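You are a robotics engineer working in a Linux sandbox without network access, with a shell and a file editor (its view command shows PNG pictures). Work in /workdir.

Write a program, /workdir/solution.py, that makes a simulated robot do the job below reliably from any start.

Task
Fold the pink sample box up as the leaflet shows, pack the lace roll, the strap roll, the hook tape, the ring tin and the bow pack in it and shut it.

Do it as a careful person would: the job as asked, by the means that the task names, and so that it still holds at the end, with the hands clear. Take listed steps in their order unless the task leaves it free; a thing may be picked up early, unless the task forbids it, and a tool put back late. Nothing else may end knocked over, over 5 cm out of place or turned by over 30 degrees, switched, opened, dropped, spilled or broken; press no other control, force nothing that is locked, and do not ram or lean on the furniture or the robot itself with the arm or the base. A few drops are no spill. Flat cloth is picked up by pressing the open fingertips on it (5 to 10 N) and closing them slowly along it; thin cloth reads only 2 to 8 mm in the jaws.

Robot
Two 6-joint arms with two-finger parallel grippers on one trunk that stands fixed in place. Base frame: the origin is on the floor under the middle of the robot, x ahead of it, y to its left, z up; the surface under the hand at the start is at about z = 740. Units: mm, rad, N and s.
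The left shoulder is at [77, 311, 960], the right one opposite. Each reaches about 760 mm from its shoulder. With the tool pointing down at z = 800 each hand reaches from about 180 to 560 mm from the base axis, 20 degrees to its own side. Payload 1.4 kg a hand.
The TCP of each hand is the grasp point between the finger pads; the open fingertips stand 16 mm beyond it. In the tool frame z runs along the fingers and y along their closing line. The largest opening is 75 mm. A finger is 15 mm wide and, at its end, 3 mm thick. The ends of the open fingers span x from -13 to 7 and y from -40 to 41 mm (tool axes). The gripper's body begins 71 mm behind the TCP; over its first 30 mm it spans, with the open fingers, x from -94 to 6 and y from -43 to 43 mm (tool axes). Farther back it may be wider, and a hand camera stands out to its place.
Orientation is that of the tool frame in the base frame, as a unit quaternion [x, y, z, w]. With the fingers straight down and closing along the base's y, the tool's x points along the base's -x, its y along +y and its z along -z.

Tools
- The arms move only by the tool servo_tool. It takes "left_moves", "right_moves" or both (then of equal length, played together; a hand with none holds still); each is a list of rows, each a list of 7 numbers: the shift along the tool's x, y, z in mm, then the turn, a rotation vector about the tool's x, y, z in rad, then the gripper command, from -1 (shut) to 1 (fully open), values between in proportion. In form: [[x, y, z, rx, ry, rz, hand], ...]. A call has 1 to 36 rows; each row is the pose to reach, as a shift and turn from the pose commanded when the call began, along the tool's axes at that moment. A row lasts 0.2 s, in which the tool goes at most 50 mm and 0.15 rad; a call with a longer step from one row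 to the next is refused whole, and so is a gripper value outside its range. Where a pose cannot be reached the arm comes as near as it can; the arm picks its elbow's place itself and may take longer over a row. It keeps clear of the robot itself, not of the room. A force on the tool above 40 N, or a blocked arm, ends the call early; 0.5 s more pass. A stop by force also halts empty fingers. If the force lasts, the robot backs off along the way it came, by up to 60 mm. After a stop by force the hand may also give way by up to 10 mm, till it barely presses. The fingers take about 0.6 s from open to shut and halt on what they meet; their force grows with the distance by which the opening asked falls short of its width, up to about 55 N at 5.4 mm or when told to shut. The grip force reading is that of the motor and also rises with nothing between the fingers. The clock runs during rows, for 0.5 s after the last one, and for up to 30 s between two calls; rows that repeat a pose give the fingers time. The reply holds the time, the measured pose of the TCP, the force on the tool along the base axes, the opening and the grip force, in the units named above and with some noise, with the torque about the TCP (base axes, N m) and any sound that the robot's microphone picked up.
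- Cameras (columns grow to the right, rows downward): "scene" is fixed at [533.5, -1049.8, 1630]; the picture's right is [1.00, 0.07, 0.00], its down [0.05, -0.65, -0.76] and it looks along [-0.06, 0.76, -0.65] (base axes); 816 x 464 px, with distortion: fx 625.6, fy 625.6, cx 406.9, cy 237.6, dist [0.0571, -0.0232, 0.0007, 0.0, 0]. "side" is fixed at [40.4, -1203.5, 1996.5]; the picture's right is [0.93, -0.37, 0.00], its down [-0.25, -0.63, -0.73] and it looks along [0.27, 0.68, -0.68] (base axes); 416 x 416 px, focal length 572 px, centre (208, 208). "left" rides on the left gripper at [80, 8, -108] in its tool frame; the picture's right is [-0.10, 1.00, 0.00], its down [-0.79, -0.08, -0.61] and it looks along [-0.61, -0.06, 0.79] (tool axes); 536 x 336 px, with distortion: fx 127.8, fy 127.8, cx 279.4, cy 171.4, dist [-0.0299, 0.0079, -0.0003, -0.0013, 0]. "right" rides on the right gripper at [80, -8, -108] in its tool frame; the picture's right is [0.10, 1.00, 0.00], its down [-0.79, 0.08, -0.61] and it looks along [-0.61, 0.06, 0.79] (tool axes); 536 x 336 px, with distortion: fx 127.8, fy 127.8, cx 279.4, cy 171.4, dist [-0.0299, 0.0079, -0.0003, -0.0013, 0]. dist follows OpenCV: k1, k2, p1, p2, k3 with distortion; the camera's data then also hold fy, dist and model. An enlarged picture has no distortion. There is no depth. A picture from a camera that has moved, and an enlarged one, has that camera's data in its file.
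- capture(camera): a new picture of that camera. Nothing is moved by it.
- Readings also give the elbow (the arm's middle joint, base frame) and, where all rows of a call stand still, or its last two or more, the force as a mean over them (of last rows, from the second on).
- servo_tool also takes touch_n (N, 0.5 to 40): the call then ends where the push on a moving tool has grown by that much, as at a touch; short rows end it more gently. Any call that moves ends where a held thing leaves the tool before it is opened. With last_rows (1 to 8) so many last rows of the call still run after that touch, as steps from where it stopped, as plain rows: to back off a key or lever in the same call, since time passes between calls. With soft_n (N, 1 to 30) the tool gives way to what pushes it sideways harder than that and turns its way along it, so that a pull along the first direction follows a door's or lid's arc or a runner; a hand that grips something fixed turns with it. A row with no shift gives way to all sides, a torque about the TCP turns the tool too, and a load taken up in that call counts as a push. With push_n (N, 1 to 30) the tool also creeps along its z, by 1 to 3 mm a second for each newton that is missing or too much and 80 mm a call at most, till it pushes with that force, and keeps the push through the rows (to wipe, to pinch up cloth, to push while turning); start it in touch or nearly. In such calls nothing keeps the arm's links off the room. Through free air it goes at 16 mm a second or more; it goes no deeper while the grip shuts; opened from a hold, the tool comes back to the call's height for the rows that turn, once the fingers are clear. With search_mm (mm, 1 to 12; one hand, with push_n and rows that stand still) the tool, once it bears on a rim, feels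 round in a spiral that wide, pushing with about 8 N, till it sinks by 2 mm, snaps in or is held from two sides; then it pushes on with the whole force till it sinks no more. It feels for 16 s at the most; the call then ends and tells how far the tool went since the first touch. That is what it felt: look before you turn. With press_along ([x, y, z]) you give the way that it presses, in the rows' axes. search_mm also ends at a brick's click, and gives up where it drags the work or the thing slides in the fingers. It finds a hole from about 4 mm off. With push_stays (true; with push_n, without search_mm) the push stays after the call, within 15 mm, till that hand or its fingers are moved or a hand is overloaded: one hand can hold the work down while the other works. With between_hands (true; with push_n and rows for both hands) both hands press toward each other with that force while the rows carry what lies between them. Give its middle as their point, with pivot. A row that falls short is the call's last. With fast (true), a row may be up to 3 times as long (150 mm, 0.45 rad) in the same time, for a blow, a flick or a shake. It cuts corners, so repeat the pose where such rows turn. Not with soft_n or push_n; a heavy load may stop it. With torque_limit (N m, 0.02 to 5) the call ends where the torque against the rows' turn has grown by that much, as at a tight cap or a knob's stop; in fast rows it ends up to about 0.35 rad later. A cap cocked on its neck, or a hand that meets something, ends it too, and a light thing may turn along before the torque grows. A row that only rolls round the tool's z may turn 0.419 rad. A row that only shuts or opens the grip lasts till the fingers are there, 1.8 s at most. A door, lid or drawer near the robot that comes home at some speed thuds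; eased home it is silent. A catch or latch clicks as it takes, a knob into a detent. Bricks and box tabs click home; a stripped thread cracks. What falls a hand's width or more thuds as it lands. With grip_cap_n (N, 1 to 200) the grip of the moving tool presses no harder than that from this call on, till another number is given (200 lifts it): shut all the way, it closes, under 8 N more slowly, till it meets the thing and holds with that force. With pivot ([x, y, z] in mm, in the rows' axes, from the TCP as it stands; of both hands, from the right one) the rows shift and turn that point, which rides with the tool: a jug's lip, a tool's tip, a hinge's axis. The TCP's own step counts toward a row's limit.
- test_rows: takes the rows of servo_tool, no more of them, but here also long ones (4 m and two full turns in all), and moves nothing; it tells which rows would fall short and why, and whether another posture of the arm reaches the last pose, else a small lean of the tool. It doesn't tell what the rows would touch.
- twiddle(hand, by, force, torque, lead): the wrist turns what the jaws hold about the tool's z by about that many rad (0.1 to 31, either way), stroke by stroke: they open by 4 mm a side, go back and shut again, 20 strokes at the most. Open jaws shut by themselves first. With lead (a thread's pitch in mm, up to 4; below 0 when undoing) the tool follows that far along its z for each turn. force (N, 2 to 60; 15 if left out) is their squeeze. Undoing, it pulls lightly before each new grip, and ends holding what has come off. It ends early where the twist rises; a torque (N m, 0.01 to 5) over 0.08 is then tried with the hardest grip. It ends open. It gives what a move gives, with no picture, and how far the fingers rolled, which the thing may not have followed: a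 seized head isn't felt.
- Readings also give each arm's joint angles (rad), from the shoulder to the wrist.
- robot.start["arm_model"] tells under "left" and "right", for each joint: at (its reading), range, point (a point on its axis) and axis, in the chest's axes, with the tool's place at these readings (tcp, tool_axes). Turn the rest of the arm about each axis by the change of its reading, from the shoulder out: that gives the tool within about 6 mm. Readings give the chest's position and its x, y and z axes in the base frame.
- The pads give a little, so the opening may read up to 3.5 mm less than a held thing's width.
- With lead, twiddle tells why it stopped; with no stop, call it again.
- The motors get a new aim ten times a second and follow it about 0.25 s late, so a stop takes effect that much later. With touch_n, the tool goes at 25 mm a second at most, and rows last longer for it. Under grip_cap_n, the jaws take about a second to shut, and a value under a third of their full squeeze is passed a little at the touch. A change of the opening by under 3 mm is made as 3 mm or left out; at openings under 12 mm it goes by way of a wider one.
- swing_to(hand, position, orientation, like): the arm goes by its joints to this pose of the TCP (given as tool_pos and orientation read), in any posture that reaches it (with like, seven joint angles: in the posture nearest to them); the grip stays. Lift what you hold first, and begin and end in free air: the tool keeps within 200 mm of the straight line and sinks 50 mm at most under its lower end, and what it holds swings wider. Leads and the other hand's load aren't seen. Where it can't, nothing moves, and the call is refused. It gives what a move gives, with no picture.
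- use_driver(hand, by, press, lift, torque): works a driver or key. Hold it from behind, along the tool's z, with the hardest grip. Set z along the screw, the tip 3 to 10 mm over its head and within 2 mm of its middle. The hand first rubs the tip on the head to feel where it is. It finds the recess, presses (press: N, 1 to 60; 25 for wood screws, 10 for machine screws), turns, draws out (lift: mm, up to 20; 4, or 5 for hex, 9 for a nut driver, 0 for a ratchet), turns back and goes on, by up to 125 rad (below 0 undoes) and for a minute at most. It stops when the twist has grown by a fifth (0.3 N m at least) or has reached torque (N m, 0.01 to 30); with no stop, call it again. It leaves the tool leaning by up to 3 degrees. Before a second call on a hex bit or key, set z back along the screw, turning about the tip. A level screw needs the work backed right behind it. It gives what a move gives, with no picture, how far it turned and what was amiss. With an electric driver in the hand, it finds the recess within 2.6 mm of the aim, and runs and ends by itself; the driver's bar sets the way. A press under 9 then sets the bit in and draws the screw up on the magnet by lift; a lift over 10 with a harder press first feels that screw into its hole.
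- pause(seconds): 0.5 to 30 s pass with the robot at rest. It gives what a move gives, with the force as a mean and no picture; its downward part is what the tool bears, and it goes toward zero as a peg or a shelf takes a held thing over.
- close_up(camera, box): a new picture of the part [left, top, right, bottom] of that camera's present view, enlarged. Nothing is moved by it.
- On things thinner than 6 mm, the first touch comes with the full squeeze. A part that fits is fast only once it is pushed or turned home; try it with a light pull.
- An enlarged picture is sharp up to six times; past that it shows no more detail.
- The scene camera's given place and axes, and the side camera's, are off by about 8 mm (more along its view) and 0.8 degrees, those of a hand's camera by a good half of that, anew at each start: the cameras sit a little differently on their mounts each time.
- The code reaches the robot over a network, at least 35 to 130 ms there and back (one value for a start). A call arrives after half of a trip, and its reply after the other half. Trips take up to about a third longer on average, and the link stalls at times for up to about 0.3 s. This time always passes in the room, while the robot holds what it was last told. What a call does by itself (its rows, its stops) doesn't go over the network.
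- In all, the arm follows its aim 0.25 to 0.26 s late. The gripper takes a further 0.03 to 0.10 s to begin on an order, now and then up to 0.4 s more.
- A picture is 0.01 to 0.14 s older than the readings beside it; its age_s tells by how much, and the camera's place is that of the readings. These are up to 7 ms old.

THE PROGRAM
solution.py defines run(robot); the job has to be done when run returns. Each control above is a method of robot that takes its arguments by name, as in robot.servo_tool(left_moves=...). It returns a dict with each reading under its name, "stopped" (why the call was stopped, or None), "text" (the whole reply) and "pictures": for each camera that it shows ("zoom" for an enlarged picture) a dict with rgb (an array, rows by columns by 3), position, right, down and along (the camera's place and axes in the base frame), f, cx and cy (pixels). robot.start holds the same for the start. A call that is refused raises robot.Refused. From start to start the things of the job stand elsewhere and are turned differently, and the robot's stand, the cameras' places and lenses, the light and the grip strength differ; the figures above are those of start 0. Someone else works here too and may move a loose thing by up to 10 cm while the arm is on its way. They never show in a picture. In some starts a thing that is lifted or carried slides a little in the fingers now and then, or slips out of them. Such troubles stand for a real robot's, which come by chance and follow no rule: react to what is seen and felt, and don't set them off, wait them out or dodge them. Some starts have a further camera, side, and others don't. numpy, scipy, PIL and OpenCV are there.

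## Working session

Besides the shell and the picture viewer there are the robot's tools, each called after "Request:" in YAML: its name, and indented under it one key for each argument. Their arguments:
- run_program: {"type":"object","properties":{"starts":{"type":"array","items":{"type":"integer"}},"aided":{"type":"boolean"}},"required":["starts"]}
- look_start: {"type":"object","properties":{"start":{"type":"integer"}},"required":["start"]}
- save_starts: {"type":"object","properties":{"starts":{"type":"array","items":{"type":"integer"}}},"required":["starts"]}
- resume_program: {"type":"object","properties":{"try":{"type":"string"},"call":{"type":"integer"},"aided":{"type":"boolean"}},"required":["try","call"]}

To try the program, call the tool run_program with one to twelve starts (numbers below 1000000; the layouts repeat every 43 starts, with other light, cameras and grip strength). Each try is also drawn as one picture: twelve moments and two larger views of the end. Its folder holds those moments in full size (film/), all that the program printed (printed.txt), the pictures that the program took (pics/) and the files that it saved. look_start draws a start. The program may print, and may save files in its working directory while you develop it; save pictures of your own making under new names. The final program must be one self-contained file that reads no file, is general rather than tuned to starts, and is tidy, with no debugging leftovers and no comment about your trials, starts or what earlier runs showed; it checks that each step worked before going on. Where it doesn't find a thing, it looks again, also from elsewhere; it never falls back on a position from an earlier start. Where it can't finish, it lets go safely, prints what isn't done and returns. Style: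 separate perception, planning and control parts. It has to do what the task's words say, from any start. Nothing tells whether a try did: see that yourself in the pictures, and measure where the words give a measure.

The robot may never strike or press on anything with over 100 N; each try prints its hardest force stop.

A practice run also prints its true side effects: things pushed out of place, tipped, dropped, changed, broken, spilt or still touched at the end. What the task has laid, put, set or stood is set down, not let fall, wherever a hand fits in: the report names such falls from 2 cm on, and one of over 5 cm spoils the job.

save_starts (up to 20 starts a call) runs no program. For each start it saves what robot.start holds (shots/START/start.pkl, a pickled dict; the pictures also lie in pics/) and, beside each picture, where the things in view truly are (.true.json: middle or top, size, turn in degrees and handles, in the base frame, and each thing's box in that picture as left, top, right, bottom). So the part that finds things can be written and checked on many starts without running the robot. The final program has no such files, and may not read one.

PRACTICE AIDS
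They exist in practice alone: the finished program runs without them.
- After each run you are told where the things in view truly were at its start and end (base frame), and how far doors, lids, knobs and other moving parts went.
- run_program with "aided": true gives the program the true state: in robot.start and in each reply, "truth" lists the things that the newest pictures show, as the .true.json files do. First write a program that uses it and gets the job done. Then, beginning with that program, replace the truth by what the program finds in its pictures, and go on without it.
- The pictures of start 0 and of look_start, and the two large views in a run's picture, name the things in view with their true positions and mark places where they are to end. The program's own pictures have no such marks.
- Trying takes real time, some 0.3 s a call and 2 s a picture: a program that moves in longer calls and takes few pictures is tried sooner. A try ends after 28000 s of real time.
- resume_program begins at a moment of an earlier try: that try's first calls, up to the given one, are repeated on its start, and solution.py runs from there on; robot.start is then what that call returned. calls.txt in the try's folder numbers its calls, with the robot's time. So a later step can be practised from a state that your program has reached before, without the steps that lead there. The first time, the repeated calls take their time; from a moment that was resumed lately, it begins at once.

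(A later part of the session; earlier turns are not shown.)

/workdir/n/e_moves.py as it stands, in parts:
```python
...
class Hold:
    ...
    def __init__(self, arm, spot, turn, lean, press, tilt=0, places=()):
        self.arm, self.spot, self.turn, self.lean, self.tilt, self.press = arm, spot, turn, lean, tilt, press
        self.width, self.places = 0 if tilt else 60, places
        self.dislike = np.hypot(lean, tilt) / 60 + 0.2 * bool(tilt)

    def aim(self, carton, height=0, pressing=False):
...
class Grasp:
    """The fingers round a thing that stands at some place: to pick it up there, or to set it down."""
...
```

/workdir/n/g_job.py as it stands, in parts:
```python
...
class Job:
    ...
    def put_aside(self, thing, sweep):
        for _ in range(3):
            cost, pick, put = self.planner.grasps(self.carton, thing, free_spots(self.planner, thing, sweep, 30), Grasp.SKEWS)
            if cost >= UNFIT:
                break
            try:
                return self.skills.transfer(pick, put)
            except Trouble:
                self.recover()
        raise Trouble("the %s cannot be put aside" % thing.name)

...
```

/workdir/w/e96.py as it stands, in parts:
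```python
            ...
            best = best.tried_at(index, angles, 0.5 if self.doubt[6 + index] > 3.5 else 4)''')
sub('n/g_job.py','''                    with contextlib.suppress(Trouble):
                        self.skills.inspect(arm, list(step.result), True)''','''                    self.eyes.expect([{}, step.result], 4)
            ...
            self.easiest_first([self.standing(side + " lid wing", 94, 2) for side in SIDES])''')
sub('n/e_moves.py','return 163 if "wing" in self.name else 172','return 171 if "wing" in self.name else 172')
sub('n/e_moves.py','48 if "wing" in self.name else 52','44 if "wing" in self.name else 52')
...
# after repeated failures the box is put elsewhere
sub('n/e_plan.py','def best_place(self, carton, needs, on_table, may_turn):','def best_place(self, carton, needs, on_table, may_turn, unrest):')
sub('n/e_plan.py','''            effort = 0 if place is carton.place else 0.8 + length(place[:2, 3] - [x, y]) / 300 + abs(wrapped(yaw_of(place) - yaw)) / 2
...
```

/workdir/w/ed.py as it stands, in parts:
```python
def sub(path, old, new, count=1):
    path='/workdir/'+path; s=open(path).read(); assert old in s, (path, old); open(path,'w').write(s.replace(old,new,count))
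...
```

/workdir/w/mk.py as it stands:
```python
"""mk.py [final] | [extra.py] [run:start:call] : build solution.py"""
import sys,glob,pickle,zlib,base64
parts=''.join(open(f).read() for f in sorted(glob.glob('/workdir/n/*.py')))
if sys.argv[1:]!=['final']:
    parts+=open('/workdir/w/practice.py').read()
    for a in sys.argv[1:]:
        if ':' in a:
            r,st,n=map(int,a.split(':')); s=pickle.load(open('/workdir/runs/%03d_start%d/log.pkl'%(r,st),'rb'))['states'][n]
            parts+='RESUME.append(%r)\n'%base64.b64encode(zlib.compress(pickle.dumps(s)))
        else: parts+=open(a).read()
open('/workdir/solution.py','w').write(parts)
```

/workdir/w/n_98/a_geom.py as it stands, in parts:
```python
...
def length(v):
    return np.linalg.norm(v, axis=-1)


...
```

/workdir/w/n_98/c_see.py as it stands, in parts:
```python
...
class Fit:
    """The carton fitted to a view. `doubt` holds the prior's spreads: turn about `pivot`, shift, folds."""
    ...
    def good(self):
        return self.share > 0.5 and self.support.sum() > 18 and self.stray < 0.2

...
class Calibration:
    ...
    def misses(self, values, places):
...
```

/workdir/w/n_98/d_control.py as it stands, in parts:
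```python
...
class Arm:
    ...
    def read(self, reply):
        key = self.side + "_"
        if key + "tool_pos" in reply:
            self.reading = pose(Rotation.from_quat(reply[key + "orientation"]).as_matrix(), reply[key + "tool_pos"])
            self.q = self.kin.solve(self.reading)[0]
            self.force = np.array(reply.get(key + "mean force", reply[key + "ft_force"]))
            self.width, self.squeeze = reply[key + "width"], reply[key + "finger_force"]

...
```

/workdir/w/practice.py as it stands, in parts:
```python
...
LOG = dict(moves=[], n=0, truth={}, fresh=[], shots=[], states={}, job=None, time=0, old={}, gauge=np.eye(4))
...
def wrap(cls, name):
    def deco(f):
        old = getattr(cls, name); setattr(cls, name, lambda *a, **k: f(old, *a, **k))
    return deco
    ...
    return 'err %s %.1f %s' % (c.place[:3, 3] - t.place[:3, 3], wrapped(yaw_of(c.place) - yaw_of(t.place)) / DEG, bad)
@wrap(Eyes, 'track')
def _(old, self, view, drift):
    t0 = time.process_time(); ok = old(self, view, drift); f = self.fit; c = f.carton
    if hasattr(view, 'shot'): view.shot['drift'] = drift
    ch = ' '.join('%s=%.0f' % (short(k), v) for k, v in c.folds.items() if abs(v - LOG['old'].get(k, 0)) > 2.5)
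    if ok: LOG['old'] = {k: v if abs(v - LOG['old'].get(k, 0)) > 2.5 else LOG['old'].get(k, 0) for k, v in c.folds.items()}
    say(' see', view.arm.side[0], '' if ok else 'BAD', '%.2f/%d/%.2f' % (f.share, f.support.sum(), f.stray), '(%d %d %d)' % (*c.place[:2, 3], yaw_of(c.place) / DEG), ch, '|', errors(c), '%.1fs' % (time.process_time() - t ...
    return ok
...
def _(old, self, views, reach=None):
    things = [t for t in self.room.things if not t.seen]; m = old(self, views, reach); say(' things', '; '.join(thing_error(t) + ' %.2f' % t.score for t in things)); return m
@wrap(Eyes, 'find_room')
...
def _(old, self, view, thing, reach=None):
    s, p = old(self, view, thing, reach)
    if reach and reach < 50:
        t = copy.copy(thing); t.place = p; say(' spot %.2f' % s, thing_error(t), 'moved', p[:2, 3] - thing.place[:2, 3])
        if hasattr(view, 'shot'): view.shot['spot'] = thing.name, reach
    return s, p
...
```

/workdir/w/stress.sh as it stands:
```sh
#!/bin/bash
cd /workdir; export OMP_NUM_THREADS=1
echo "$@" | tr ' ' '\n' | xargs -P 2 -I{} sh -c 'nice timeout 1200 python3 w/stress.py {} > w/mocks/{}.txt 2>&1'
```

```bash
cd /workdir; cat > w/e1.py <<'E'
exec(open('/workdir/w/ed.py').read())
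P='n/e_plan.py'; M='n/e_moves.py'; J='n/g_job.py'
sub(M,"/ 60 + 0.2 * bool(tilt)\n","/ 60 + bool(tilt) * (0.2 if press < 20 else 1.1)       # one point holds less well than two\n")
sub(J,"sweep, 30), Grasp.SKEWS)","sweep, 80), Grasp.SKEWS)")
E
python3 w/e1.py; tail -qn1 w/mocks/{20,24,25,28,30,10?}.txt | cut -c1-150; grep -h "transfer\|lock_front\|best_place\|wing" w/mocks/{20,24}.txt | grep -v state | cut -c1-200; sed -n 1,330p n/c_see.py
```

```text
OK cpu 56 calls 692
364/719s   stroke dip 2 sq 11 peak 102 reached 34.3/0 34.3/0 34.3/0 
173/341s == state: folding in the left back ear
47/96s best_place from cost 27.0: (array([350., 130.]), -150) ['hook tape'] 2s
47/96s >> transfer Grasp(r lean=0 turn=100) Grasp(r lean=0 turn=80) cost 0.3 [ 353. -196.] -> [ 328. -308.] [149. 492.]
178/348s best_place from cost 10.0: (array([390., 130.]), 180) [] 17s
256/507s best_place from cost 3.1: stay [] 14s
256/507s >> lock_front RollOver(l name=front wall side=1 lean=-8 along=0) Hold(r lean=12 spot=(20, 35) turn=300 tilt=0) cost 3.1
363/730s >> raise_panel Straddle(r name=left lid wing side=-1 lean=6 along=25) 55 128 cost 2.1
391/782s >> crease Overfold(r name=left lid wing side=-1 lean=8 along=0) 94 cost 1.4
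409/821s best_place from cost 15.0: (array([470.,  80.]), 170) [] 3s
421/843s >> raise_panel Straddle(r name=right lid wing side=1 lean=0 along=0) 55 128 cost 0.3
450/901s >> crease Overfold(r name=right lid wing side=1 lean=-8 along=0) 94 cost 0.3
468/939s >> crease_lid WingLift(r name=right lid wing side=1 lean=-10 along=-20.0 follow=0.2) Hold(l lean=0 spot=(-30, 10) turn=90 tilt=0) cost 0.7
512/1036s >> transfer Grasp(r lean=-24 turn=90) Grasp(r lean=-24 turn=270) cost 2.2 [ 618. -224.] -> [298. 142.] [181. -32.]
532/1076s >> transfer Grasp(l lean=0 turn=180) Grasp(l lean=0 turn=0) cost 0.0 [298. 142.] -> [410.  55.] [55. 35.]
552/1112s >> transfer Grasp(l lean=0 turn=120) Grasp(l lean=0 turn=300) cost 0.1 [401. 500.] -> [421. 120.] [ 55. -31.]
570/1143s >> transfer Grasp(l lean=-35 turn=160) Grasp(l lean=-35 turn=60) cost 1.0 [617. 494.] -> [530. 101.] [-55. -31.]
589/1180s >> transfer Grasp(r lean=-24 turn=100) Grasp(r lean=-24 turn=20) cost 0.9 [ 328. -308.] -> [518.  36.] [-55.  35.]
609/1222s >> transfer Grasp(r lean=-24 turn=120) Grasp(r lean=-24 turn=20) cost 0.9 [ 423. -282.] -> [470.  78.] [0. 2.]
169/333s best_place from cost 10.0: (array([390.,   0.]), -170) ['ring tin', 'bow pack'] 7s
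169/333s >> transfer Grasp(r lean=0 turn=80) Grasp(r lean=0 turn=60) cost 0.4 [ 518. -328.] -> [ 449. -482.] [-276.  398.]
187/361s >> transfer Grasp(r lean=-24 turn=0) Grasp(r lean=-24 turn=180) cost 1.8 [ 562. -237.] -> [ 359. -512.] [-209.  465.]
259/499s >> lock_front RollOver(l name=front wall side=1 lean=0 along=0) Hold(r lean=12 spot=(0, 35) turn=300 tilt=-12) cost 2.1


# ---------------------------------------------------------------------------
# Perception: pictures from the hands' cameras
# ---------------------------------------------------------------------------

# Colours as (log red/green, log blue/green), with the table as grey.
COLOURS = {"table": (0, 0), "card": (0.35, 0.05), "lace roll": (0.82, 0.04), "bow pack": (0.34, 0.6),
           "ring tin": (0.21, -0.62), "hook tape": (0.14, -0.17)}


def gripper_parts(width):
    """The gripper as its camera sees it: convex parts, by their corners in the tool frame."""
    finger = [(8, -1, 17), (8, 4, 17), (-8, -1, 17), (-8, 4, 17), (8, -1, -70), (8, 25, -62), (-90, -1, -70),
              (-90, 12, -70), (-50, 16, -45)]
    body = [(x, y, z) for x in (8, -94) for y in (-46, 46) for z in (-68, -100)]
    wrist = [(x, y, z) for x in (-5, -85) for y in (-40, 40) for z in (-100, -125)]
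    return [[(x, side * (width / 2 + y), z) for x, y, z in finger] for side in (1, -1)] + [body, wrist]


class Camera:
    """A hand's camera, for one of its pictures and at the arm's readings of that time."""

    def __init__(self, picture, arm):
        self.arm, self.q, self.shape = arm, arm.q, picture["rgb"].shape[:2]
        self.f, self.centre = picture["f"], np.array([picture["cx"], picture["cy"]])
        axes = Rotation.from_matrix(np.stack([picture[key] for key in ("right", "down", "along")], 1)).as_matrix()
        self.seat = inverse(arm.reading) @ pose(axes, picture["position"])
        self.put(arm.pose_at(arm.q))

    def put(self, tool):
        self.tool, self.camera = tool, tool @ self.seat @ self.arm.eye
        return self

    def project(self, points):
        """Pixels and depths."""
        local = apply(inverse(self.camera), points)
        return self.f * local[..., :2] / np.maximum(local[..., 2:], 1) + self.centre, local[..., 2]

    def rays(self, pixels):
        flat = (pixels - self.centre) / self.f
        return np.concatenate([flat, np.ones_like(flat[..., :1])], -1) @ self.camera[:3, :3].T

    def in_clear_field(self, points):
        """Which points show in the part of the picture that the gripper leaves free."""
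        pixels, depths = self.project(points)
        aside, down = np.moveaxis((pixels - self.centre) / self.f, -1, 0)
        return (depths > 40) & (np.abs(aside) < 1.7) & (down > -1.25) & (down < np.where(np.abs(aside) > 0.75, 0.5, -0.05))

    def box_around(self, points):
        """The part of the picture that holds these points, to be enlarged."""
        size = np.array(self.shape[::-1])
        pixels = np.clip(self.project(points)[0], 0, size * [1, 0.75])
        middle, half = (pixels.max(0) + pixels.min(0)) / 2, (pixels.max(0) - pixels.min(0)) / 2 + 25
        half = size * np.clip(np.max(half / size), 0.22, 0.42)
        middle = np.clip(middle, half, size - half)
        return [int(v) for v in (*(middle - half), *(middle + half))]


class View(Camera):
    """An undistorted picture, with the parts that the robot itself covers masked out."""

    def __init__(self, picture, arm, room):
        super().__init__(picture, arm)
        self.table = room.near_edge - 100, room.leaflet_foot        # in x: where nothing but the box is pink
        self.rgb = cv2.GaussianBlur(picture["rgb"].astype(np.float32), (0, 0), 0.7)
        self.free = np.ones(self.shape, np.uint8)
        for part in gripper_parts(arm.width):
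            self.cover(apply(self.tool, part), 0.045 * self.f)
        self.renew()

    def renew(self):
        """Take the arm's present calibration and its camera's colour cast into account."""
        self.put(self.arm.pose_at(self.q))
        logs = np.log(self.rgb + 6)
        self.chroma = logs[..., ::2] - logs[..., 1:2] - self.arm.cast.astype(np.float32)
        self.brightness = logs.mean(2)
        red, blue = np.moveaxis(self.chroma, 2, 0)
        foreign = np.maximum(np.abs(blue - 0.04) - 0.17, red - 0.75)
        self.pink = np.clip((red - 0.04) / 0.26, 0, 1) * np.clip(1 - foreign / 0.1, 0, 1)
        return self

    def balance(self):
        """Learn the camera's colour cast from the greyish parts of the picture."""
        greyish = (length(self.chroma) < 0.2) & (self.free > 0) & (self.brightness > np.median(self.brightness))
        self.arm.cast = self.arm.cast + np.median(self.chroma[greyish], 0)
        return self.renew()

    def without(self, things):
        """The same view with these things masked out."""
        view = copy.copy(self)
        view.free = self.free.copy()
        for thing in things:
            if thing.place is not None:
                view.cover(thing.corners(), 4)
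        return view

    def cover(self, corners, margin):
        """Leave a convex body out of account."""
        pixels, depths = self.project(corners)
        if depths.min() > 5:
            hull = cv2.convexHull(np.int32(np.clip(pixels, -5000, 5000)))
            cv2.fillConvexPoly(self.free, hull, 0)
            cv2.polylines(self.free, [hull], True, 0, int(2 * margin) + 1)

    def cover_balls(self, balls):
        around = unit([v for v in itertools.product((-1, 0, 1), repeat=3) if any(v)])
        for ball in balls:
            self.cover(ball[:3] + ball[3] * around, 2)

    def sample(self, image, pixels):
        """The image's values at these pixels (an array of rows); NaN where nothing can be seen."""
        u, v = np.moveaxis(pixels.astype(np.float32), -1, 0)
        values = cv2.remap(image, u, v, cv2.INTER_LINEAR, borderMode=cv2.BORDER_REPLICATE)
        values[cv2.remap(self.free, u, v, cv2.INTER_NEAREST) == 0] = np.nan
        return values

    def from_above(self, image, points):
        pixels, depths = self.project(points)
        return self.sample(image, np.where(depths[..., None] > 20, pixels, -9))


def plane_grid(xs, ys, height):
    return np.stack(np.broadcast_arrays(xs[:, None], ys[None, :], float(height)), -1)


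def match(scores, template):
    """How well (-1 to 1) a square template fits a map of scores, centred at each of its cells."""
    padded = np.pad(scores, len(template) // 2)
    return cv2.matchTemplate(padded, template.astype(np.float32), cv2.TM_CCORR) / np.abs(template).sum()


def disc(radius):
    return cv2.getStructuringElement(cv2.MORPH_ELLIPSE, (2 * radius + 1,) * 2)


def with_rim(shape, width):
    """A template of a shape (1) with a rim (-1) around it."""
    return 2.0 * shape - cv2.dilate(shape.astype(np.uint8), disc(width))


# ---------------------------------------------------------------------------
# Perception: the carton, by the edges of its panels
# ---------------------------------------------------------------------------

def cut_edges():
    """Points along the cut edges as (panel, x, y, direction x, direction y); which sides of each panel are cut."""
    samples, cut = [], np.zeros(OUTLINES.shape[:2], bool)
    for index, panel in enumerate(PANELS.values()):
        flags = []
        for start, end, normal in zip(panel.corners, np.roll(panel.corners, -1, 0), panel.normals):
            count = max(1, int(length(end - start) / 5))
            points = start + np.outer((np.arange(count) + 0.5) / count, end - start)
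            bare = outside(points + 0.3 * normal).min(0) > 0
            flags.append(bare.mean() > 0.5)
            on_tab = (points[:, 1] < -176) & (np.abs(np.abs(points[:, 0]) - 56) < 21)
            samples += [(index, *point, *unit(end - start)) for point in points[bare & ~on_tab & flags[-1]]]
        cut[index] = np.resize(flags, cut.shape[1])
    return np.array(samples), cut


def crease_edges():
    """The same along the creases, which show as outlines once they are bent; the panel beyond each point."""
    samples = []
    for child, panel in list(enumerate(PANELS.values()))[1:]:
        along = panel.corners[panel.corners @ panel.out[:2] < panel.crease @ panel.out + 2] @ panel.axis[:2]
        samples += [(NAMES.index(panel.parent), *(panel.crease + t * panel.axis)[:2], *panel.axis[:2], child)
                    for t in np.arange(along.min() + 4, along.max() - 3, 7)]
    return np.array(samples)[:, :-1], np.array(samples)[:, -1].astype(int)


EDGES, CUT_SIDES = cut_edges()
CREASES, BEYOND = crease_edges()
# Each panel as a solid: planes (n, d), and whether each is pink. A cut shows the bare card.
SOLIDS = np.array([np.vstack([np.insert(sides, 2, 0, 1), [0, 0, 1, CARD], [0, 0, -1, 0]]) for sides in OUTLINES])
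PINK_SIDES = np.c_[~CUT_SIDES, np.ones((len(PANELS), 2), bool)]


def hangs_on(name, crease):
    return name is not None and (name == crease or hangs_on(PANELS[name].parent, crease))


TURNED_BY = np.array([[hangs_on(name, crease) and crease != "base" for crease in NAMES] for name in NAMES])


def edge_points(carton, edges=EDGES):
    return carry(carton.frames[edges[:, 0].astype(int)], np.c_[edges[:, 1:3], np.full(len(edges), CARD / 2)])


def cast_rays(carton, origin, rays):
    """For each ray the panel that it meets first (-1: none), and whether it shows pink there."""
    normals = SOLIDS[..., :3] @ np.swapaxes(carton.frames[:, :3, :3], 1, 2)
    inside = SOLIDS[..., 3] + np.sum(normals * (carton.frames[:, None, :3, 3] - origin), -1)
    rates = normals.astype(np.float32) @ rays.reshape(-1, 3).T.astype(np.float32) + np.float32(1e-12)
    reach = inside[..., None].astype(np.float32) / rates
    entries = np.where(rates < 0, reach, -np.inf)
    near = entries.max(1)
    near[(near > np.where(rates > 0, reach, np.inf).min(1)) | (near < 0)] = np.inf
    first, each = near.argmin(0), np.arange(near.shape[1])
    hit = np.isfinite(near[first, each])
    pink = hit & PINK_SIDES[first, entries[first, :, each].argmax(1)]
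    return np.where(hit, first, -1).reshape(rays.shape[:-1]), pink.reshape(rays.shape[:-1])


class EdgeMatches:
    """Where, across each edge that should be in view, the picture looks as the model says it should."""

    HALF = 7            # pixels to either side of an edge that are compared

    def __init__(self, view, carton, pivot, reach):
        bent = np.array(list(carton.folds.values()))[BEYOND] > 25
        edges = np.vstack([EDGES, CREASES[bent]])
        panels, points = edges[:, 0].astype(int), edge_points(carton, edges)
        others = np.r_[panels[:len(EDGES)], BEYOND[bent]]
        along = np.einsum("nij,nj->ni", carton.frames[panels, :3, :2], edges[:, 3:])
        pixels, depths = view.project(points)
        tangents = view.project(points + along)[0] - pixels
        keep = (depths > 40) & (length(tangents) * depths > 0.2 * view.f) & np.isfinite(view.sample(view.pink, pixels[None])[0])
        panels, others, points, pixels, depths = panels[keep], others[keep], points[keep], pixels[keep], depths[keep]
        normals = unit(tangents[keep] @ [[0, 1], [-1, 0]])
        self.count = 0
        if len(panels) < 8:
            return

        def across(steps):
            return pixels[:, None] + normals[:, None] * steps[:, None]

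        fine = np.arange(-self.HALF - 2, self.HALF + 2.1, 0.5)
        hits, pink = cast_rays(carton, view.camera[:3, 3], view.rays(across(fine)))
        blur = np.exp(-0.5 * ((fine[:, None] - np.arange(-self.HALF, self.HALF + 1)) / 1.15) ** 2)
        expected = pink @ (blur / blur.sum(0))
        contrast = np.minimum(np.sum(expected ** 2, 1), np.sum((1 - expected) ** 2, 1))
        hits = hits[:, np.abs(fine) < 2.6]
        keep = (contrast > 0.5) & np.any((hits == panels[:, None]) | (hits == others[:, None]), 1)
        seen = view.sample(view.pink, across(np.arange(-reach - self.HALF - 1, reach + self.HALF + 2)))[keep]
        windows = np.lib.stride_tricks.sliding_window_view(seen, 2 * self.HALF + 1, 1)
        misfit = np.sum((windows - expected[keep, None]) ** 2, 2) / contrast[keep, None]
        before, here, after = misfit[:, :-2], misfit[:, 1:-1], misfit[:, 2:]
        dips = (here <= before) & (here < after)
        self.quality = np.where(dips, np.clip(1 - here, 0, 1), 0)
        self.offsets = np.arange(-reach, reach + 1) + np.where(dips, 0.5 * (before - after) / (before + after - 2 * here + 1e-9), 0)
        self.judged = np.isfinite(before + after)[:, reach]
        self.panels, self.pixels, self.count = panels[keep], pixels[keep], int(self.judged.sum())

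        # How each edge point moves across its edge with the box's turn about the pivot, its shift and each fold.
        points, normals = points[keep], normals[keep]
        slope = np.c_[normals * view.f, -np.sum(normals * (self.pixels - view.centre), 1)] / depths[keep, None] @ view.camera[:3, :3].T
        axes = np.einsum("pij,pj->pi", carton.frames[:, :3, :3], [panel.axis for panel in PANELS.values()])
        creases = carry(carton.frames, np.array([panel.crease for panel in PANELS.values()]))
        folding = np.sum(np.cross(axes, points[:, None] - creases) * slope[:, None], 2) * DEG * TURNED_BY[self.panels]
        self.slopes = np.c_[np.cross(points - pivot, slope), slope, folding]

    def assign(self, change, spread):
        """After a change of the model: how sure each edge's match is, and its offset."""
        weights = self.quality ** 2 * np.exp(-0.5 * ((self.offsets - (self.slopes @ change)[:, None]) / spread) ** 2)
        total = weights.sum(1) + 1e-12
        return total / (total + 0.15), np.sum(weights * self.offsets, 1) / total


class Fit:
    """The carton fitted to a view. `doubt` holds the prior's spreads: turn about `pivot`, shift, folds."""

    WIDE, MIDDLE, NEAR, FINE = (16, 12, 9), (8, 6, 4), (4, 3, 2), (2, 1.5, 1.2)       # rounds of search, in pixels

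    def __init__(self, view, prior, doubt, pivot, rounds=(WIDE, MIDDLE, NEAR), start=None):
        self.view, self.prior, self.doubt, self.pivot = view, prior, doubt, pivot
        self.x = np.zeros(len(doubt)) if start is None else start
        self.covariance, self.support, self.misfit = np.diag(doubt ** 2), np.zeros(len(NAMES)), np.zeros(len(NAMES))
        self.share, self.stray, self.score = 0.0, 1.0, -np.inf
        self.refine(rounds)

    @property
    def carton(self):
        turn = rot(self.x[:3])
        move = pose(turn, self.pivot - turn @ self.pivot + self.x[3:6])
        return Carton(move @ self.prior.place, {name: self.prior.folds[name] + d for name, d in zip(NAMES, self.x[6:])})

    def refine(self, rounds=(NEAR, FINE)):
        """The folds' prior has long tails, for any panel may have been knocked."""
        for spreads in rounds:
            matches = EdgeMatches(self.view, self.carton, self.pivot + self.x[3:6], int(2 * spreads[0]) + 2)
            if matches.count < 8:
                return self
            change, firmness = np.zeros(len(self.x)), self.doubt ** -2
            for spread in np.repeat(spreads, 2):
                sure, offsets = matches.assign(change, spread)
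                weighted = matches.slopes.T * sure / (1.5 + 0.5 * spread) ** 2
                firmness[6:] = 5 / (4 * self.doubt ** 2 + (self.x + change) ** 2)[6:]
                self.covariance = np.linalg.inv(weighted @ matches.slopes + np.diag(firmness))
                change = self.covariance @ (weighted @ offsets - firmness * self.x)
            self.x = self.x + change
        sure, squares = matches.assign(change, 1.5)[0] * matches.judged, (self.x / self.doubt) ** 2
        self.share = sure.sum() / matches.count / 0.85
        self.support = np.bincount(matches.panels, sure, len(NAMES))
        self.misfit = np.bincount(matches.panels, matches.judged, len(NAMES)) - self.support / 0.85
        surprise = 0.5 * squares[:6].sum() + 2.5 * np.log1p(squares[6:] / 4).sum()
        self.score = sure.sum() - 0.3 * matches.count - 0.1 * self.stray_pixels() - surprise
        return self

    def tried_at(self, index, angles, margin=0.5):
        """The best fit that comes of trying one fold at other angles; a new one has to be better by a margin."""
        starts = np.tile(self.x, (len(angles), 1))
        starts[:, 6 + index] = angles - self.prior.folds[NAMES[index]]
        trials = [Fit(self.view, self.prior, self.doubt, self.pivot, (self.MIDDLE, self.NEAR), start) for start in starts]
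        return max(max(trials, key=lambda fit: fit.score).refine(), self, key=lambda fit: fit.score + margin * (fit is self))

    def searched(self):
        """The best fit that comes of trying the doubtful folds near by, and the ill-fitting ones everywhere."""
        best, bent = self, np.abs(list(self.prior.folds.values())) > 4
        for index in np.flatnonzero(self.doubt[6:] > 3.5):
            best = best.tried_at(index, best.carton.folds[NAMES[index]] + np.array([-8, 8]))
        open_folds = TURNED_BY[:, bent].any(1) | (self.doubt[6:] > 1)
        tried = ~open_folds
        for _ in range(5):
            misfits = (best.misfit @ TURNED_BY + 40 * best.stray) * ~tried
            index = misfits.argmax()
            if misfits[index] < 4:
                break
            tried[index] = True
            angles = np.arange(0, 115, 5 if NAMES[index] in ("back wall", "lid") else 11)
            best = best.tried_at(index, angles, 0.5 if self.doubt[6 + index] > 3.5 else 4)
        return best

    def stray_pixels(self):
        """How many cells of a coarse grid are pink in the model but not in the picture, or pink on the table where it should be bare."""
        view, (rows, columns) = self.view, self.view.free.shape
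        pixels = np.stack(np.meshgrid(np.arange(2, columns, 6), np.arange(2, rows, 6)), -1)
        rays, eye = view.rays(pixels), view.camera[:3, 3]
        pink = cast_rays(self.carton, eye, rays)[1]
        ahead = eye[0] + rays[..., 0] * (self.prior.place[2, 3] - eye[2]) / np.minimum(rays[..., 2], -1e-3)tail: cannot open 'w/mocks/28.txt' for reading: No such file or directory
tail: cannot open 'w/mocks/30.txt' for reading: No such file or directory
tail: cannot open 'w/mocks/10?.txt' for reading: No such file or directory
```

```bash
cd /workdir; sed -n 330,430p n/c_see.py; sed -n 514,664p n/c_see.py
```

```text
        ahead = eye[0] + rays[..., 0] * (self.prior.place[2, 3] - eye[2]) / np.minimum(rays[..., 2], -1e-3)
        judged = (pink > 0) | (ahead > view.table[0]) & (ahead < view.table[1])
        self.stray = np.sum(judged & (np.abs(view.sample(view.pink, pixels) - pink) > 0.7)) / max(150, pink.sum())
        return self.stray * max(150, pink.sum())

    @property
    def good(self):
        return self.share > 0.5 and self.support.sum() > 18 and self.stray < 0.2

    @property
    def clean(self):
        return self.good and self.share > 0.78 and self.stray < 0.08


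def likely_places(view, carton, height, turns):
    """Places at which the carton's outline, as it shows from this view, covers the pink in the picture."""
    cell, middle = 6, apply(carton.place, [0, 60, 0])
    around = np.arange(-55, 56) * cell
    rays = plane_grid(middle[0] + around, middle[1] + around, height) - view.camera[:3, 3]
    template = with_rim(cast_rays(carton, view.camera[:3, 3], rays)[0] >= 0, 5)
    grid = plane_grid(np.arange(150, 760, cell), np.arange(-450, 520, cell), height)
    scores, found = np.nan_to_num(2 * view.from_above(view.pink, grid) - 1), []
    for turn in turns:
        response = match(scores, cv2.warpAffine(template, cv2.getRotationMatrix2D((55, 55), turn, 1), template.shape))
        found.append((response.max(), turn, response.argmax()))
    places = {}
    for _, turn, index in sorted(found, reverse=True):
        if len(places) < 3 and all(abs(wrapped((turn - other) * DEG)) > 15 * DEG for other in places):
            places[turn] = shifted(about(Z, middle, turn * DEG) @ carton.place, (grid.reshape(-1, 3)[index] - middle) * [1, 1, 0])
    return list(places.values())


# ---------------------------------------------------------------------------
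# Perception: the things to pack, the table and the leaflet
# ---------------------------------------------------------------------------

NEAREST_VIEW = 180      # nearer than this, the robot's own trunk hides the table


def likeness(view, thing, grid):
    """For points at the height of a thing's top: maps, from -1 to 1, of how much they look like it."""
    chroma = view.from_above(view.chroma, grid)
    if thing.name in COLOURS:
        apart = {name: length(chroma - colour) for name, colour in COLOURS.items()}
        own = apart.pop(thing.name)
        rest = np.min(list(apart.values()), 0)
        return [3 * (rest - own) / (rest + own)]
    brightness, cell = view.from_above(view.brightness, grid), grid[1, 0, 0] - grid[0, 0, 0]
    ground = np.nan_to_num(brightness, nan=np.median(view.brightness[view.free > 0]))
    for operation, size in ((cv2.MORPH_OPEN, 16), (cv2.MORPH_CLOSE, 85)):
        ground = cv2.morphologyEx(ground, operation, np.ones((int(size / cell) | 1,) * 2))
    return [np.minimum(ground - brightness - darker, 0.3 - length(chroma)) / 0.1 for darker in (0.4, 0.55, 0.7)]


def silhouette(thing, place, eye, cell):
    """A template of the thing's outline, as seen from the eye and drawn at the height of its top."""
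    half, top = int((thing.radius + 60) / cell), apply(place, Z * thing.height)
    rays = thing.corners(place) - eye
    points = (eye + rays * (top[2] - eye[2]) / rays[:, 2:] - top)[:, 1::-1] / cell + half
    shape = np.zeros((2 * half + 1,) * 2, np.uint8)
    cv2.fillConvexPoly(shape, cv2.convexHull(np.int32(16 * points)), 1, shift=4)
    core = cv2.distanceTransform(shape, cv2.DIST_L2, 3) > 9 / cell
    return with_rim(shape, int(round(6 / cell))) - core


def find_thing(view, thing, xs, ys, floor):
    """How well (up to 1) the best match within these ranges fits, and the thing's place there."""
    place, yaws = level(np.mean(xs), np.mean(ys), floor, 0), np.arange(0, 180, 10) * DEG
    eye = place[:3, 3] + Z * 1e4
    for cell, reach in ((3, min(45, xs[1] - xs[0])), (3, 8), (1, 0)):
        margin = thing.radius + 60
        grid = plane_grid(np.arange(xs[0] - margin, xs[1] + margin, cell), np.arange(ys[0] - margin, ys[1] + margin, cell),
                          floor + thing.height)
        maps = [cv2.morphologyEx(np.float32(np.nan_to_num(np.clip(scores, -1, 1))), cv2.MORPH_CLOSE, disc(7 // cell))
                for scores in likeness(view, thing, grid)]
        found, inner = [], slice(int(margin / cell), -int(margin / cell))
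        for scores, yaw in itertools.product(maps, [0] if thing.is_round else yaws):
            response = match(scores, silhouette(thing, level(*place[:3, 3], yaw), eye, cell))[inner, inner]
            found.append((response.max(), yaw, *grid[inner, inner].reshape(-1, 3)[response.argmax(), :2]))
        score, yaw, x, y = max(found)
        place, eye = level(x, y, floor, yaw), view.camera[:3, 3]
        xs, ys = (x - reach, x + reach), (y - reach, y + reach)
        if reach < 10:
            yaws = yaw + np.arange(-8, 9, 2) * DEG
    return score, place


def find_rim(views, grid):
    """The first row of a grid along which (or nearly so) a sharp step runs, if any. Shadows are softer than rims."""
    steps = []
    for view in views:
        colours = view.from_above(np.dstack([view.brightness, view.chroma]), grid)
        colours[view.from_above(view.pink, grid) > 0.5] = np.nan
        change = colours[3:] - colours[:-3]
        steps.append(length(change[3:-3] - (change[6:] + change[:-6]) / 2))
    steps = np.ma.masked_invalid(np.hstack(steps))
    columns, profiles = np.tile(np.linspace(-1, 1, grid.shape[1]), len(views)), []
    for skew in np.arange(-9, 10, 1.5):
        rows = np.clip(np.arange(len(steps))[:, None] + np.round(skew * columns).astype(int), 0, len(steps) - 1)
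        line = steps[rows, np.arange(len(columns))]
        profiles.append(np.ma.median(line, 1).filled(0) * (line.count(1) > 25))
    def misses(self, values, places):
        self.set(values)
        blanks = [level(x, y, self.height + 10 * values[-1], yaw) for x, y, yaw in places]
        rows = np.zeros((len(self.sightings), 6))
        for arm in self.arms:
            mine = [i for i, sighting in enumerate(self.sightings) if sighting[0].arm is arm]
            if mine:
                views, cameras, whiten, epochs = zip(*(self.sightings[i] for i in mine))
                seen = np.array([blanks[epoch] for epoch in epochs]) @ cameras @ inverse(views[0].seat @ arm.eye)
                tools = arm.pose_at(np.array([view.q for view in views]))
                miss = np.c_[rotvec(tools[:, :3, :3] @ np.swapaxes(seen[:, :3, :3], 1, 2)), tools[:, :3, 3] - seen[:, :3, 3]]
                rows[mine] = np.einsum("nij,nj->ni", whiten, miss)
        return rows

    def solve(self):
        """Fit all sightings; gives each one's miss, in standard deviations."""
        count, scale = len(self.values), np.array([10, 10, 0.03])

        def residuals(x):
            return np.r_[self.misses(x[:count], x[count:].reshape(-1, 3) * scale).ravel(), x[:count]]

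        x = least_squares(residuals, np.r_[self.values, np.ravel(self.places / scale)], method="lm", xtol=1e-4, ftol=1e-4).x
        self.values, self.places = x[:count], list(x[count:].reshape(-1, 3) * scale)
        self.miss = length(self.misses(self.values, self.places))
        return self.miss

    @property
    def blank(self):
        x, y, yaw = self.places[-1]
        return level(x, y, self.height + 10 * self.values[-1], yaw)


# ---------------------------------------------------------------------------
# Perception: what the robot believes, kept up to date by looking
# ---------------------------------------------------------------------------

class Eyes:
    def __init__(self, rig):
        self.rig, self.room, self.carton = rig, Room(), None
        self.room.ends = min(-560, rig.arms[1].reading[1, 3] - 40), max(560, rig.arms[0].reading[1, 3] + 110)
        self.cameras = {arm: Camera(rig.robot.start["pictures"][arm.side], arm) for arm in rig.arms}
        self.calibration = Calibration(rig.arms, self.room.height)
        self.spreads = np.full(len(NAMES), 0.6)         # how uncertain each fold is
        self.outcomes = [{}]

    def shoot(self, arm, points=None, box=None):
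        """A view from the hand at rest: the whole of it, or enlarged around some points or to a part."""
        self.rig.come_to_rest()
        camera, other = self.cameras[arm].put(arm.true()), self.rig.other(arm)
        box = box or ([0, 0, *camera.shape[::-1]] if points is None else camera.box_around(points))
        view = View(self.rig.call("close_up", camera=arm.side, box=box)["pictures"]["zoom"], arm, self.room)
        view.cover_balls(other.kin.balls(other.kin.solve(other.true())[0], BODY_BALLS))
        for part in gripper_parts(other.width):
            view.cover(apply(other.true(), part), 5)
        return view

    def scan(self, arm):
        """The whole view, and both halves of its clear part enlarged."""
        rows, columns = self.cameras[arm].shape
        return [self.shoot(arm)] + [self.shoot(arm, box=[int(left * columns), 0, int((left + 0.56) * columns), int(0.56 * rows)])
                                    for left in (0, 0.44)]

    def sight_blank(self, view):
        """Find the flat blank in a view and calibrate the arm on it."""
        doubt = np.r_[[3 * DEG] * 3, [15] * 3, [0.05] * len(NAMES)]
        guess = self.carton or Carton(level(430, 60, self.room.height, 0))
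        fits = [Fit(view, guess, doubt, view.tool[:3, 3]).refine()] if self.carton else []
        if not (fits and fits[0].clean):
            turns = range(-40, 41, 4) if self.carton else range(0, 360, 4)
            fits += [Fit(view, Carton(place), doubt, view.tool[:3, 3]).refine()
                     for place in likely_places(view, guess, self.room.height, turns)]
        fit = max(fits, key=lambda fit: fit.score)
        if fit.good:
            self.calibration.add(fit)
            self.carton = Carton(self.calibration.blank)
            self.room.height = self.carton.place[2, 3]
        return fit.good

    def expect(self, outcomes, spread):
        """The folds should now be about as in one of these outcomes, the likeliest first."""
        self.outcomes = [{name: outcome.get(name, self.carton.folds[name]) for other in outcomes for name in other} for outcome in outcomes]
        self.spreads[[NAMES.index(name) for name in self.outcomes[0]]] = spread
        self.carton, *others = map(self.carton.folded, self.outcomes)
        self.room.rivals = [carton for carton in others if edge_points(carton)[:, 2].max() > self.room.height + 60]

    def doubt_folds(self):
        """Leave every crease that has been bent, or that hangs on one, open to a fresh measurement."""
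        bent = np.abs(list(self.carton.folds.values())) > 4
        self.spreads = np.maximum(self.spreads, 4 * TURNED_BY[:, bent].any(1))

    def believe(self, carton):
        """What is packed goes along with the box. A front wall that stands after both tabs have clicked has its strip inside."""
        if self.rig.clicks >= 2 and carton.folds["front wall"] > 80:
            carton = carton.folded({"wall top": 84, "inner wall": 96})
        for thing in self.room.things:
            if thing.packed:
                thing.place = carton.place @ inverse(self.carton.place) @ thing.place
        self.carton = carton

    def track(self, view, drift):
        """Fit the carton to a view; it may have shifted by about `drift`. False if it is not found there."""
        view, place = view.without(self.room.things), self.carton.place
        place = level(*place[:2, 3], self.room.height, yaw_of(place))

        def best_fit(place, drift):
            doubt = np.r_[0.4 * DEG, 0.4 * DEG, drift * DEG / 3, drift, drift, 1.2, self.spreads]
            fits = [Fit(view, self.carton.folded(outcome).placed(place), doubt, place[:3, 3], rounds)
                    for outcome in self.outcomes for rounds in ((Fit.NEAR, Fit.NEAR), (Fit.WIDE, Fit.MIDDLE, Fit.NEAR))]
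            return max(fits, key=lambda fit: fit.score).refine().searched()

        fit = best_fit(place, drift)
        if not fit.clean:
            places = likely_places(view, fit.carton.placed(place), self.room.height, range(-30, 31, 5))
            fit = max([fit] + [best_fit(place, 9) for place in places[:2]], key=lambda other: other.score + 8 * (other is fit))
        self.fit = fit
        found = fit.good and self.room.has_room_for(fit.carton)
        if found:
            self.believe(fit.carton)
            touched = np.abs(list(self.carton.folds.values())) > 4
            self.spreads = np.hypot(np.sqrt(np.diag(fit.covariance)[6:]), np.where(touched, 1.2, 0.3))
            self.outcomes, self.room.rivals = [{}], []
        return found

    def spot(self, view, thing, reach=None):
        """How well a thing is seen, and where: within `reach` of where it was, or anywhere on the table."""
        room = self.room
        xs, ys, floor = (room.near_edge, room.near_edge + 560), (room.ends[0] + 15, room.ends[1] - 15), room.height
        if reach and thing.place is not None:
            x, y, z = thing.place[:3, 3]
            xs, ys, floor = (x - reach, x + reach), (y - reach, y + reach), z if z < room.height + 2 * CARD else floor
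        view = view.without(other for other in room.things if other is not thing and other.seen)
        view.cover([(room.leaflet_foot + room.LEAFLET_LEAN * up, y, room.height + up) for y in room.leaflet_span for up in (0, 250)], 2)
        score, place = find_thing(view, thing, xs, ys, floor)
        if thing.place is not None and place[:3, 0] @ thing.place[:3, 0] < 0:
            place = place @ level(0, 0, 0, np.pi)
        return score, place

    def find_room(self, views):
        """The table and the leaflet, from some wide views. True if both are found."""
        views = [view.renew() for view in views]
        return find_leaflet(views, self.room, self.carton.place[:3, 3]) and find_table(views, self.room)

    def find_things(self, views, reach=None):
        """Look for the things that are not seen yet: anywhere, or within reach of where they were. True if none is left."""
        for thing in sorted(self.room.things, key=lambda thing: -length(COLOURS.get(thing.name, (0, 0)))):
            if not thing.seen:
                score, place = max((self.spot(view, thing, reach) for view in views), key=lambda found: found[0])
                thing.score = score
                if score > 0.42:
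                    thing.place, thing.seen = place, True
        return all(thing.seen for thing in self.room.things)
```

```bash
cd /workdir; tail -qn1 w/mocks/{24,25,28,30,10?}.txt | cut -c1-150; grep -h "lock_front\|best_place\|raise_panel" w/mocks/{24,25}.txt | grep -v state | cut -c1-200; sed -n 1,40p n/a_geom.py; sed -n 150,175p w/practice.py
```

```text
488/967s == state: standing the back wall up
438/872s == state: bending up the right lid wing
0/0s >> raise_panel Straddle(r name=right side side=1 lean=0 along=0) 55 128 cost 0.6
47/90s >> raise_panel Straddle(r name=left side side=-1 lean=0 along=28.0) 55 128 cost 0.7
169/333s best_place from cost 10.0: (array([390.,   0.]), -170) ['ring tin', 'bow pack'] 7s
242/468s >> raise_panel Straddle(l name=wall top side=1 lean=0 along=-23.0) 20 100 cost 0.1
259/499s >> lock_front RollOver(l name=front wall side=1 lean=0 along=0) Hold(r lean=12 spot=(0, 35) turn=300 tilt=-12) cost 2.1
338/669s >> raise_panel Straddle(r name=lid flap side=-1 lean=0 along=28.0) 56 101.87878787878788 cost 0.2
367/724s >> raise_panel Straddle(r name=right lid wing side=-1 lean=6 along=-25) 55 128 cost 0.8
409/812s best_place from cost 25.4: (array([430.,  40.]), 140) [] 3s
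421/837s >> raise_panel Straddle(r name=left lid wing side=-1 lean=0 along=0) 55 128 cost 0.0
0/0s best_place from cost 2.6: stay ['strap roll'] 0s
16/27s >> raise_panel Straddle(l name=left side side=1 lean=0 along=28.0) 55 128 cost 2.6
69/125s best_place from cost 26.9: (array([370.,  80.]), 140) [] 2s
80/146s >> raise_panel Straddle(l name=right side side=1 lean=0 along=56) 55 128 cost 0.2
173/341s best_place from cost 4.8: (array([370.,   0.]), 180) ['bow pack'] 10s
254/506s >> raise_panel Straddle(l name=wall top side=1 lean=0 along=-14) 20 100 cost 0.1
271/537s >> lock_front RollOver(l name=front wall side=1 lean=0 along=0) Hold(r lean=12 spot=(0, 35) turn=300 tilt=-12) cost 2.1
350/706s >> raise_panel Straddle(r name=lid flap side=-1 lean=0 along=0) 56 101.87878787878788 cost 0.0
379/759s best_place from cost 5.5: (array([410.,  80.]), 150) [] 6s
391/781s >> raise_panel Straddle(r name=left lid wing side=-1 lean=0 along=-12.5) 55 128 cost 0.3
"""Folds a die-cut sample box, packs five things in it and shuts its lid.

Parts: geometry, models, perception, control, planning, and the job that uses them.
Lengths are in mm and forces in N; folds and hand tilts are in degrees, other angles in rad.
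"""
import contextlib
import copy
import functools
import itertools

import cv2
import numpy as np
from scipy.optimize import least_squares
from scipy.spatial.transform import Rotation

# ---------------------------------------------------------------------------
# Geometry (poses are 4 x 4 matrices)
# ---------------------------------------------------------------------------

DEG = np.pi / 180
X, Y, Z = np.eye(3)


class Trouble(Exception):
    """A step did not come out as it should."""


class Slip(Trouble):
    """Something has left the fingers."""


def length(v):
    return np.linalg.norm(v, axis=-1)


def unit(v):
    v = np.asarray(v, float)
    return v / length(v)[..., None]


    LOG['job'] = job
    for t in robot.start.get('truth', []): LOG['truth'][t['name'].replace('pink sample box ', '')] = t
    try:
        main(job); say('FINISHED')
    except (Trouble, robot.Refused) as t:
        say('FAILED', job.doing, repr(t))
    except Stop: say("FINISHED", "stop")
    except Exception:
        traceback.print_exc(file=__import__('sys').stdout)
    finally:
        mark(job); flush()
@wrap(Arm, 'nearest')
def _(old, self, aim):
    try: return old(self, aim)
    except Trouble:
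        q = self.joints(aim.tool)[0]; say('REACH', (q - self.kin.within(q)).round(2).tolist(), q.round(2).tolist(), self.wanted.round(2).tolist(), aim.tool[:3, 3], [f.name for f in traceback.extract_stack()[-8:-1] if f.name not in ('_', '<lambda>')]); raisetail: cannot open 'w/mocks/28.txt' for reading: No such file or directory
tail: cannot open 'w/mocks/30.txt' for reading: No such file or directory
tail: cannot open 'w/mocks/10?.txt' for reading: No such file or directory
```

```bash
cd /workdir; cat > w/e1.py <<'E'
exec(open('/workdir/w/ed.py').read())
C='n/c_see.py'; R='w/practice.py'
sub(C,"        self.fit = fit\n","")
sub(C,"                thing.score = score\n","")
sub(C,"        self.miss = length(self.misses(self.values, self.places))\n        return self.miss\n","        return length(self.misses(self.values, self.places))\n")
sub(R,"@wrap(Eyes, 'track')","""Fit.good = property(lambda self, old=Fit.good.fget: (LOG.__setitem__('fit', self), old(self))[1])
@wrap(Calibration, 'solve')
def _(old, self):
    self.miss = old(self); return self.miss
@wrap(Eyes, 'track')""")
sub(R,"f = self.fit;","f = LOG['fit'];")
sub(R,"    things = [t for t in self.room.things if not t.seen]; m","    things = [t for t in self.room.things if not t.seen]; [setattr(t, 'score', 0) for t in things]; m")
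sub(R,"    s, p = old(self, view, thing, reach)\n","    s, p = old(self, view, thing, reach); thing.score = max(getattr(thing, 'score', 0), s)\n")
E
python3 w/e1.py; grep -l ">> drag" runs/0[6-9]*/log.txt | tr '\n' ' '; grep -h -A3 ">> drag" runs/09*/log.txt | cut -c1-200 | head -20; sleep 100; tail -qn1 w/mocks/{24,25,28,30,10?}.txt 2>/dev/null| cut -c1-150
```

```text
runs/061_start5/log.txt runs/078_start5/log.txt runs/082_start5/log.txt runs/096_start17/log.txt runs/096_start18/log.txt runs/096_start19/log.txt runs/097_start16/log.txt runs/098_start28/log.txt runs/098_start29/log.txt 201/309s >> drag Hold(l lean=0 spot=(0, 100) turn=330 tilt=0) cost -0.3
205/318s  see l  0.93/135/0.01 (391 151 177)  | err [ 1.4 -0.5  0.2] 0.7  0.0s
213/328s  see l  0.95/138/0.01 (378 139 176)  | err [ 1.9 -0.2  0.3] -0.1  0.0s
213/328s >> drag Hold(l lean=0 spot=(0, 100) turn=30 tilt=0) cost -0.3
216/333s  see l  0.97/159/0.01 (377 139 176)  | err [ 0.7  0.1 -0. ] 0.0  0.0s
224/343s  see l  0.96/158/0.00 (373 133 176)  | err [-0.3 -1.5  0.1] 0.8  0.1s
224/343s >> raise_panel Straddle(l name=left side side=1 lean=6 along=0) 55 128 cost 1.3
--
111/179s >> drag Hold(l lean=0 spot=(0, 0) turn=0 tilt=0) cost 0.0
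115/186s  see l  0.93/157/0.00 (400 8 171)  | err [ 0.1 -0.5 -0.5] 0.1  0.0s
123/199s  see l  0.91/153/0.00 (444 113 171)  | err [ 0.4  1.  -0.4] 0.3  0.0s
123/199s >> drag Hold(l lean=0 spot=(0, 0) turn=0 tilt=0) cost 0.0
126/202s  see l  0.87/147/0.00 (443 112 171)  | err [-0.7 -0.6 -0.5] 0.0  0.0s
134/213s  see l  0.90/153/0.00 (448 124 171)  | err [ 0.7  0.2 -0.3] 0.1  0.0s
134/213s >> raise_panel Straddle(l name=right side side=1 lean=0 along=56) 55 128 cost 0.7
--
181/284s >> drag Hold(l lean=0 spot=(0, 100) turn=60 tilt=0) cost -0.3
185/295s  see l  0.93/130/0.00 (518 126 149)  | err [-0.3 -1.4 -0.4] -0.5  0.4s
193/309s  see l  0.99/121/0.00 (436 26 147)  | err [-2.3 -2.2 -0.1] -0.4  0.0s
193/309s >> drag Hold(r lean=0 spot=(0, 100) turn=0 tilt=0) cost -0.3
OK cpu 37 calls 687
OK cpu 36 calls 703
OK cpu 52 calls 701
OK cpu 61 calls 731
OK cpu 43 calls 690
438/864s >> crease Overfold(l name=right lid wing side=1 lean=0 along=0) 94 cost 0.1
132/252s == state: folding in the right front ear
```

```bash
cd /workdir; sed -i 's/nice timeout 1200/nice -n 19 timeout 3000/' w/stress.sh; rm -rf w/n_99; cp -r n w/n_99; python3 w/mk.py; python3 -c "import ast;ast.parse(open('solution.py').read())"; (sleep 200; bash w/stress.sh $(seq 106 165)) >/dev/null 2>&1 &
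```

```text
(no output)
```

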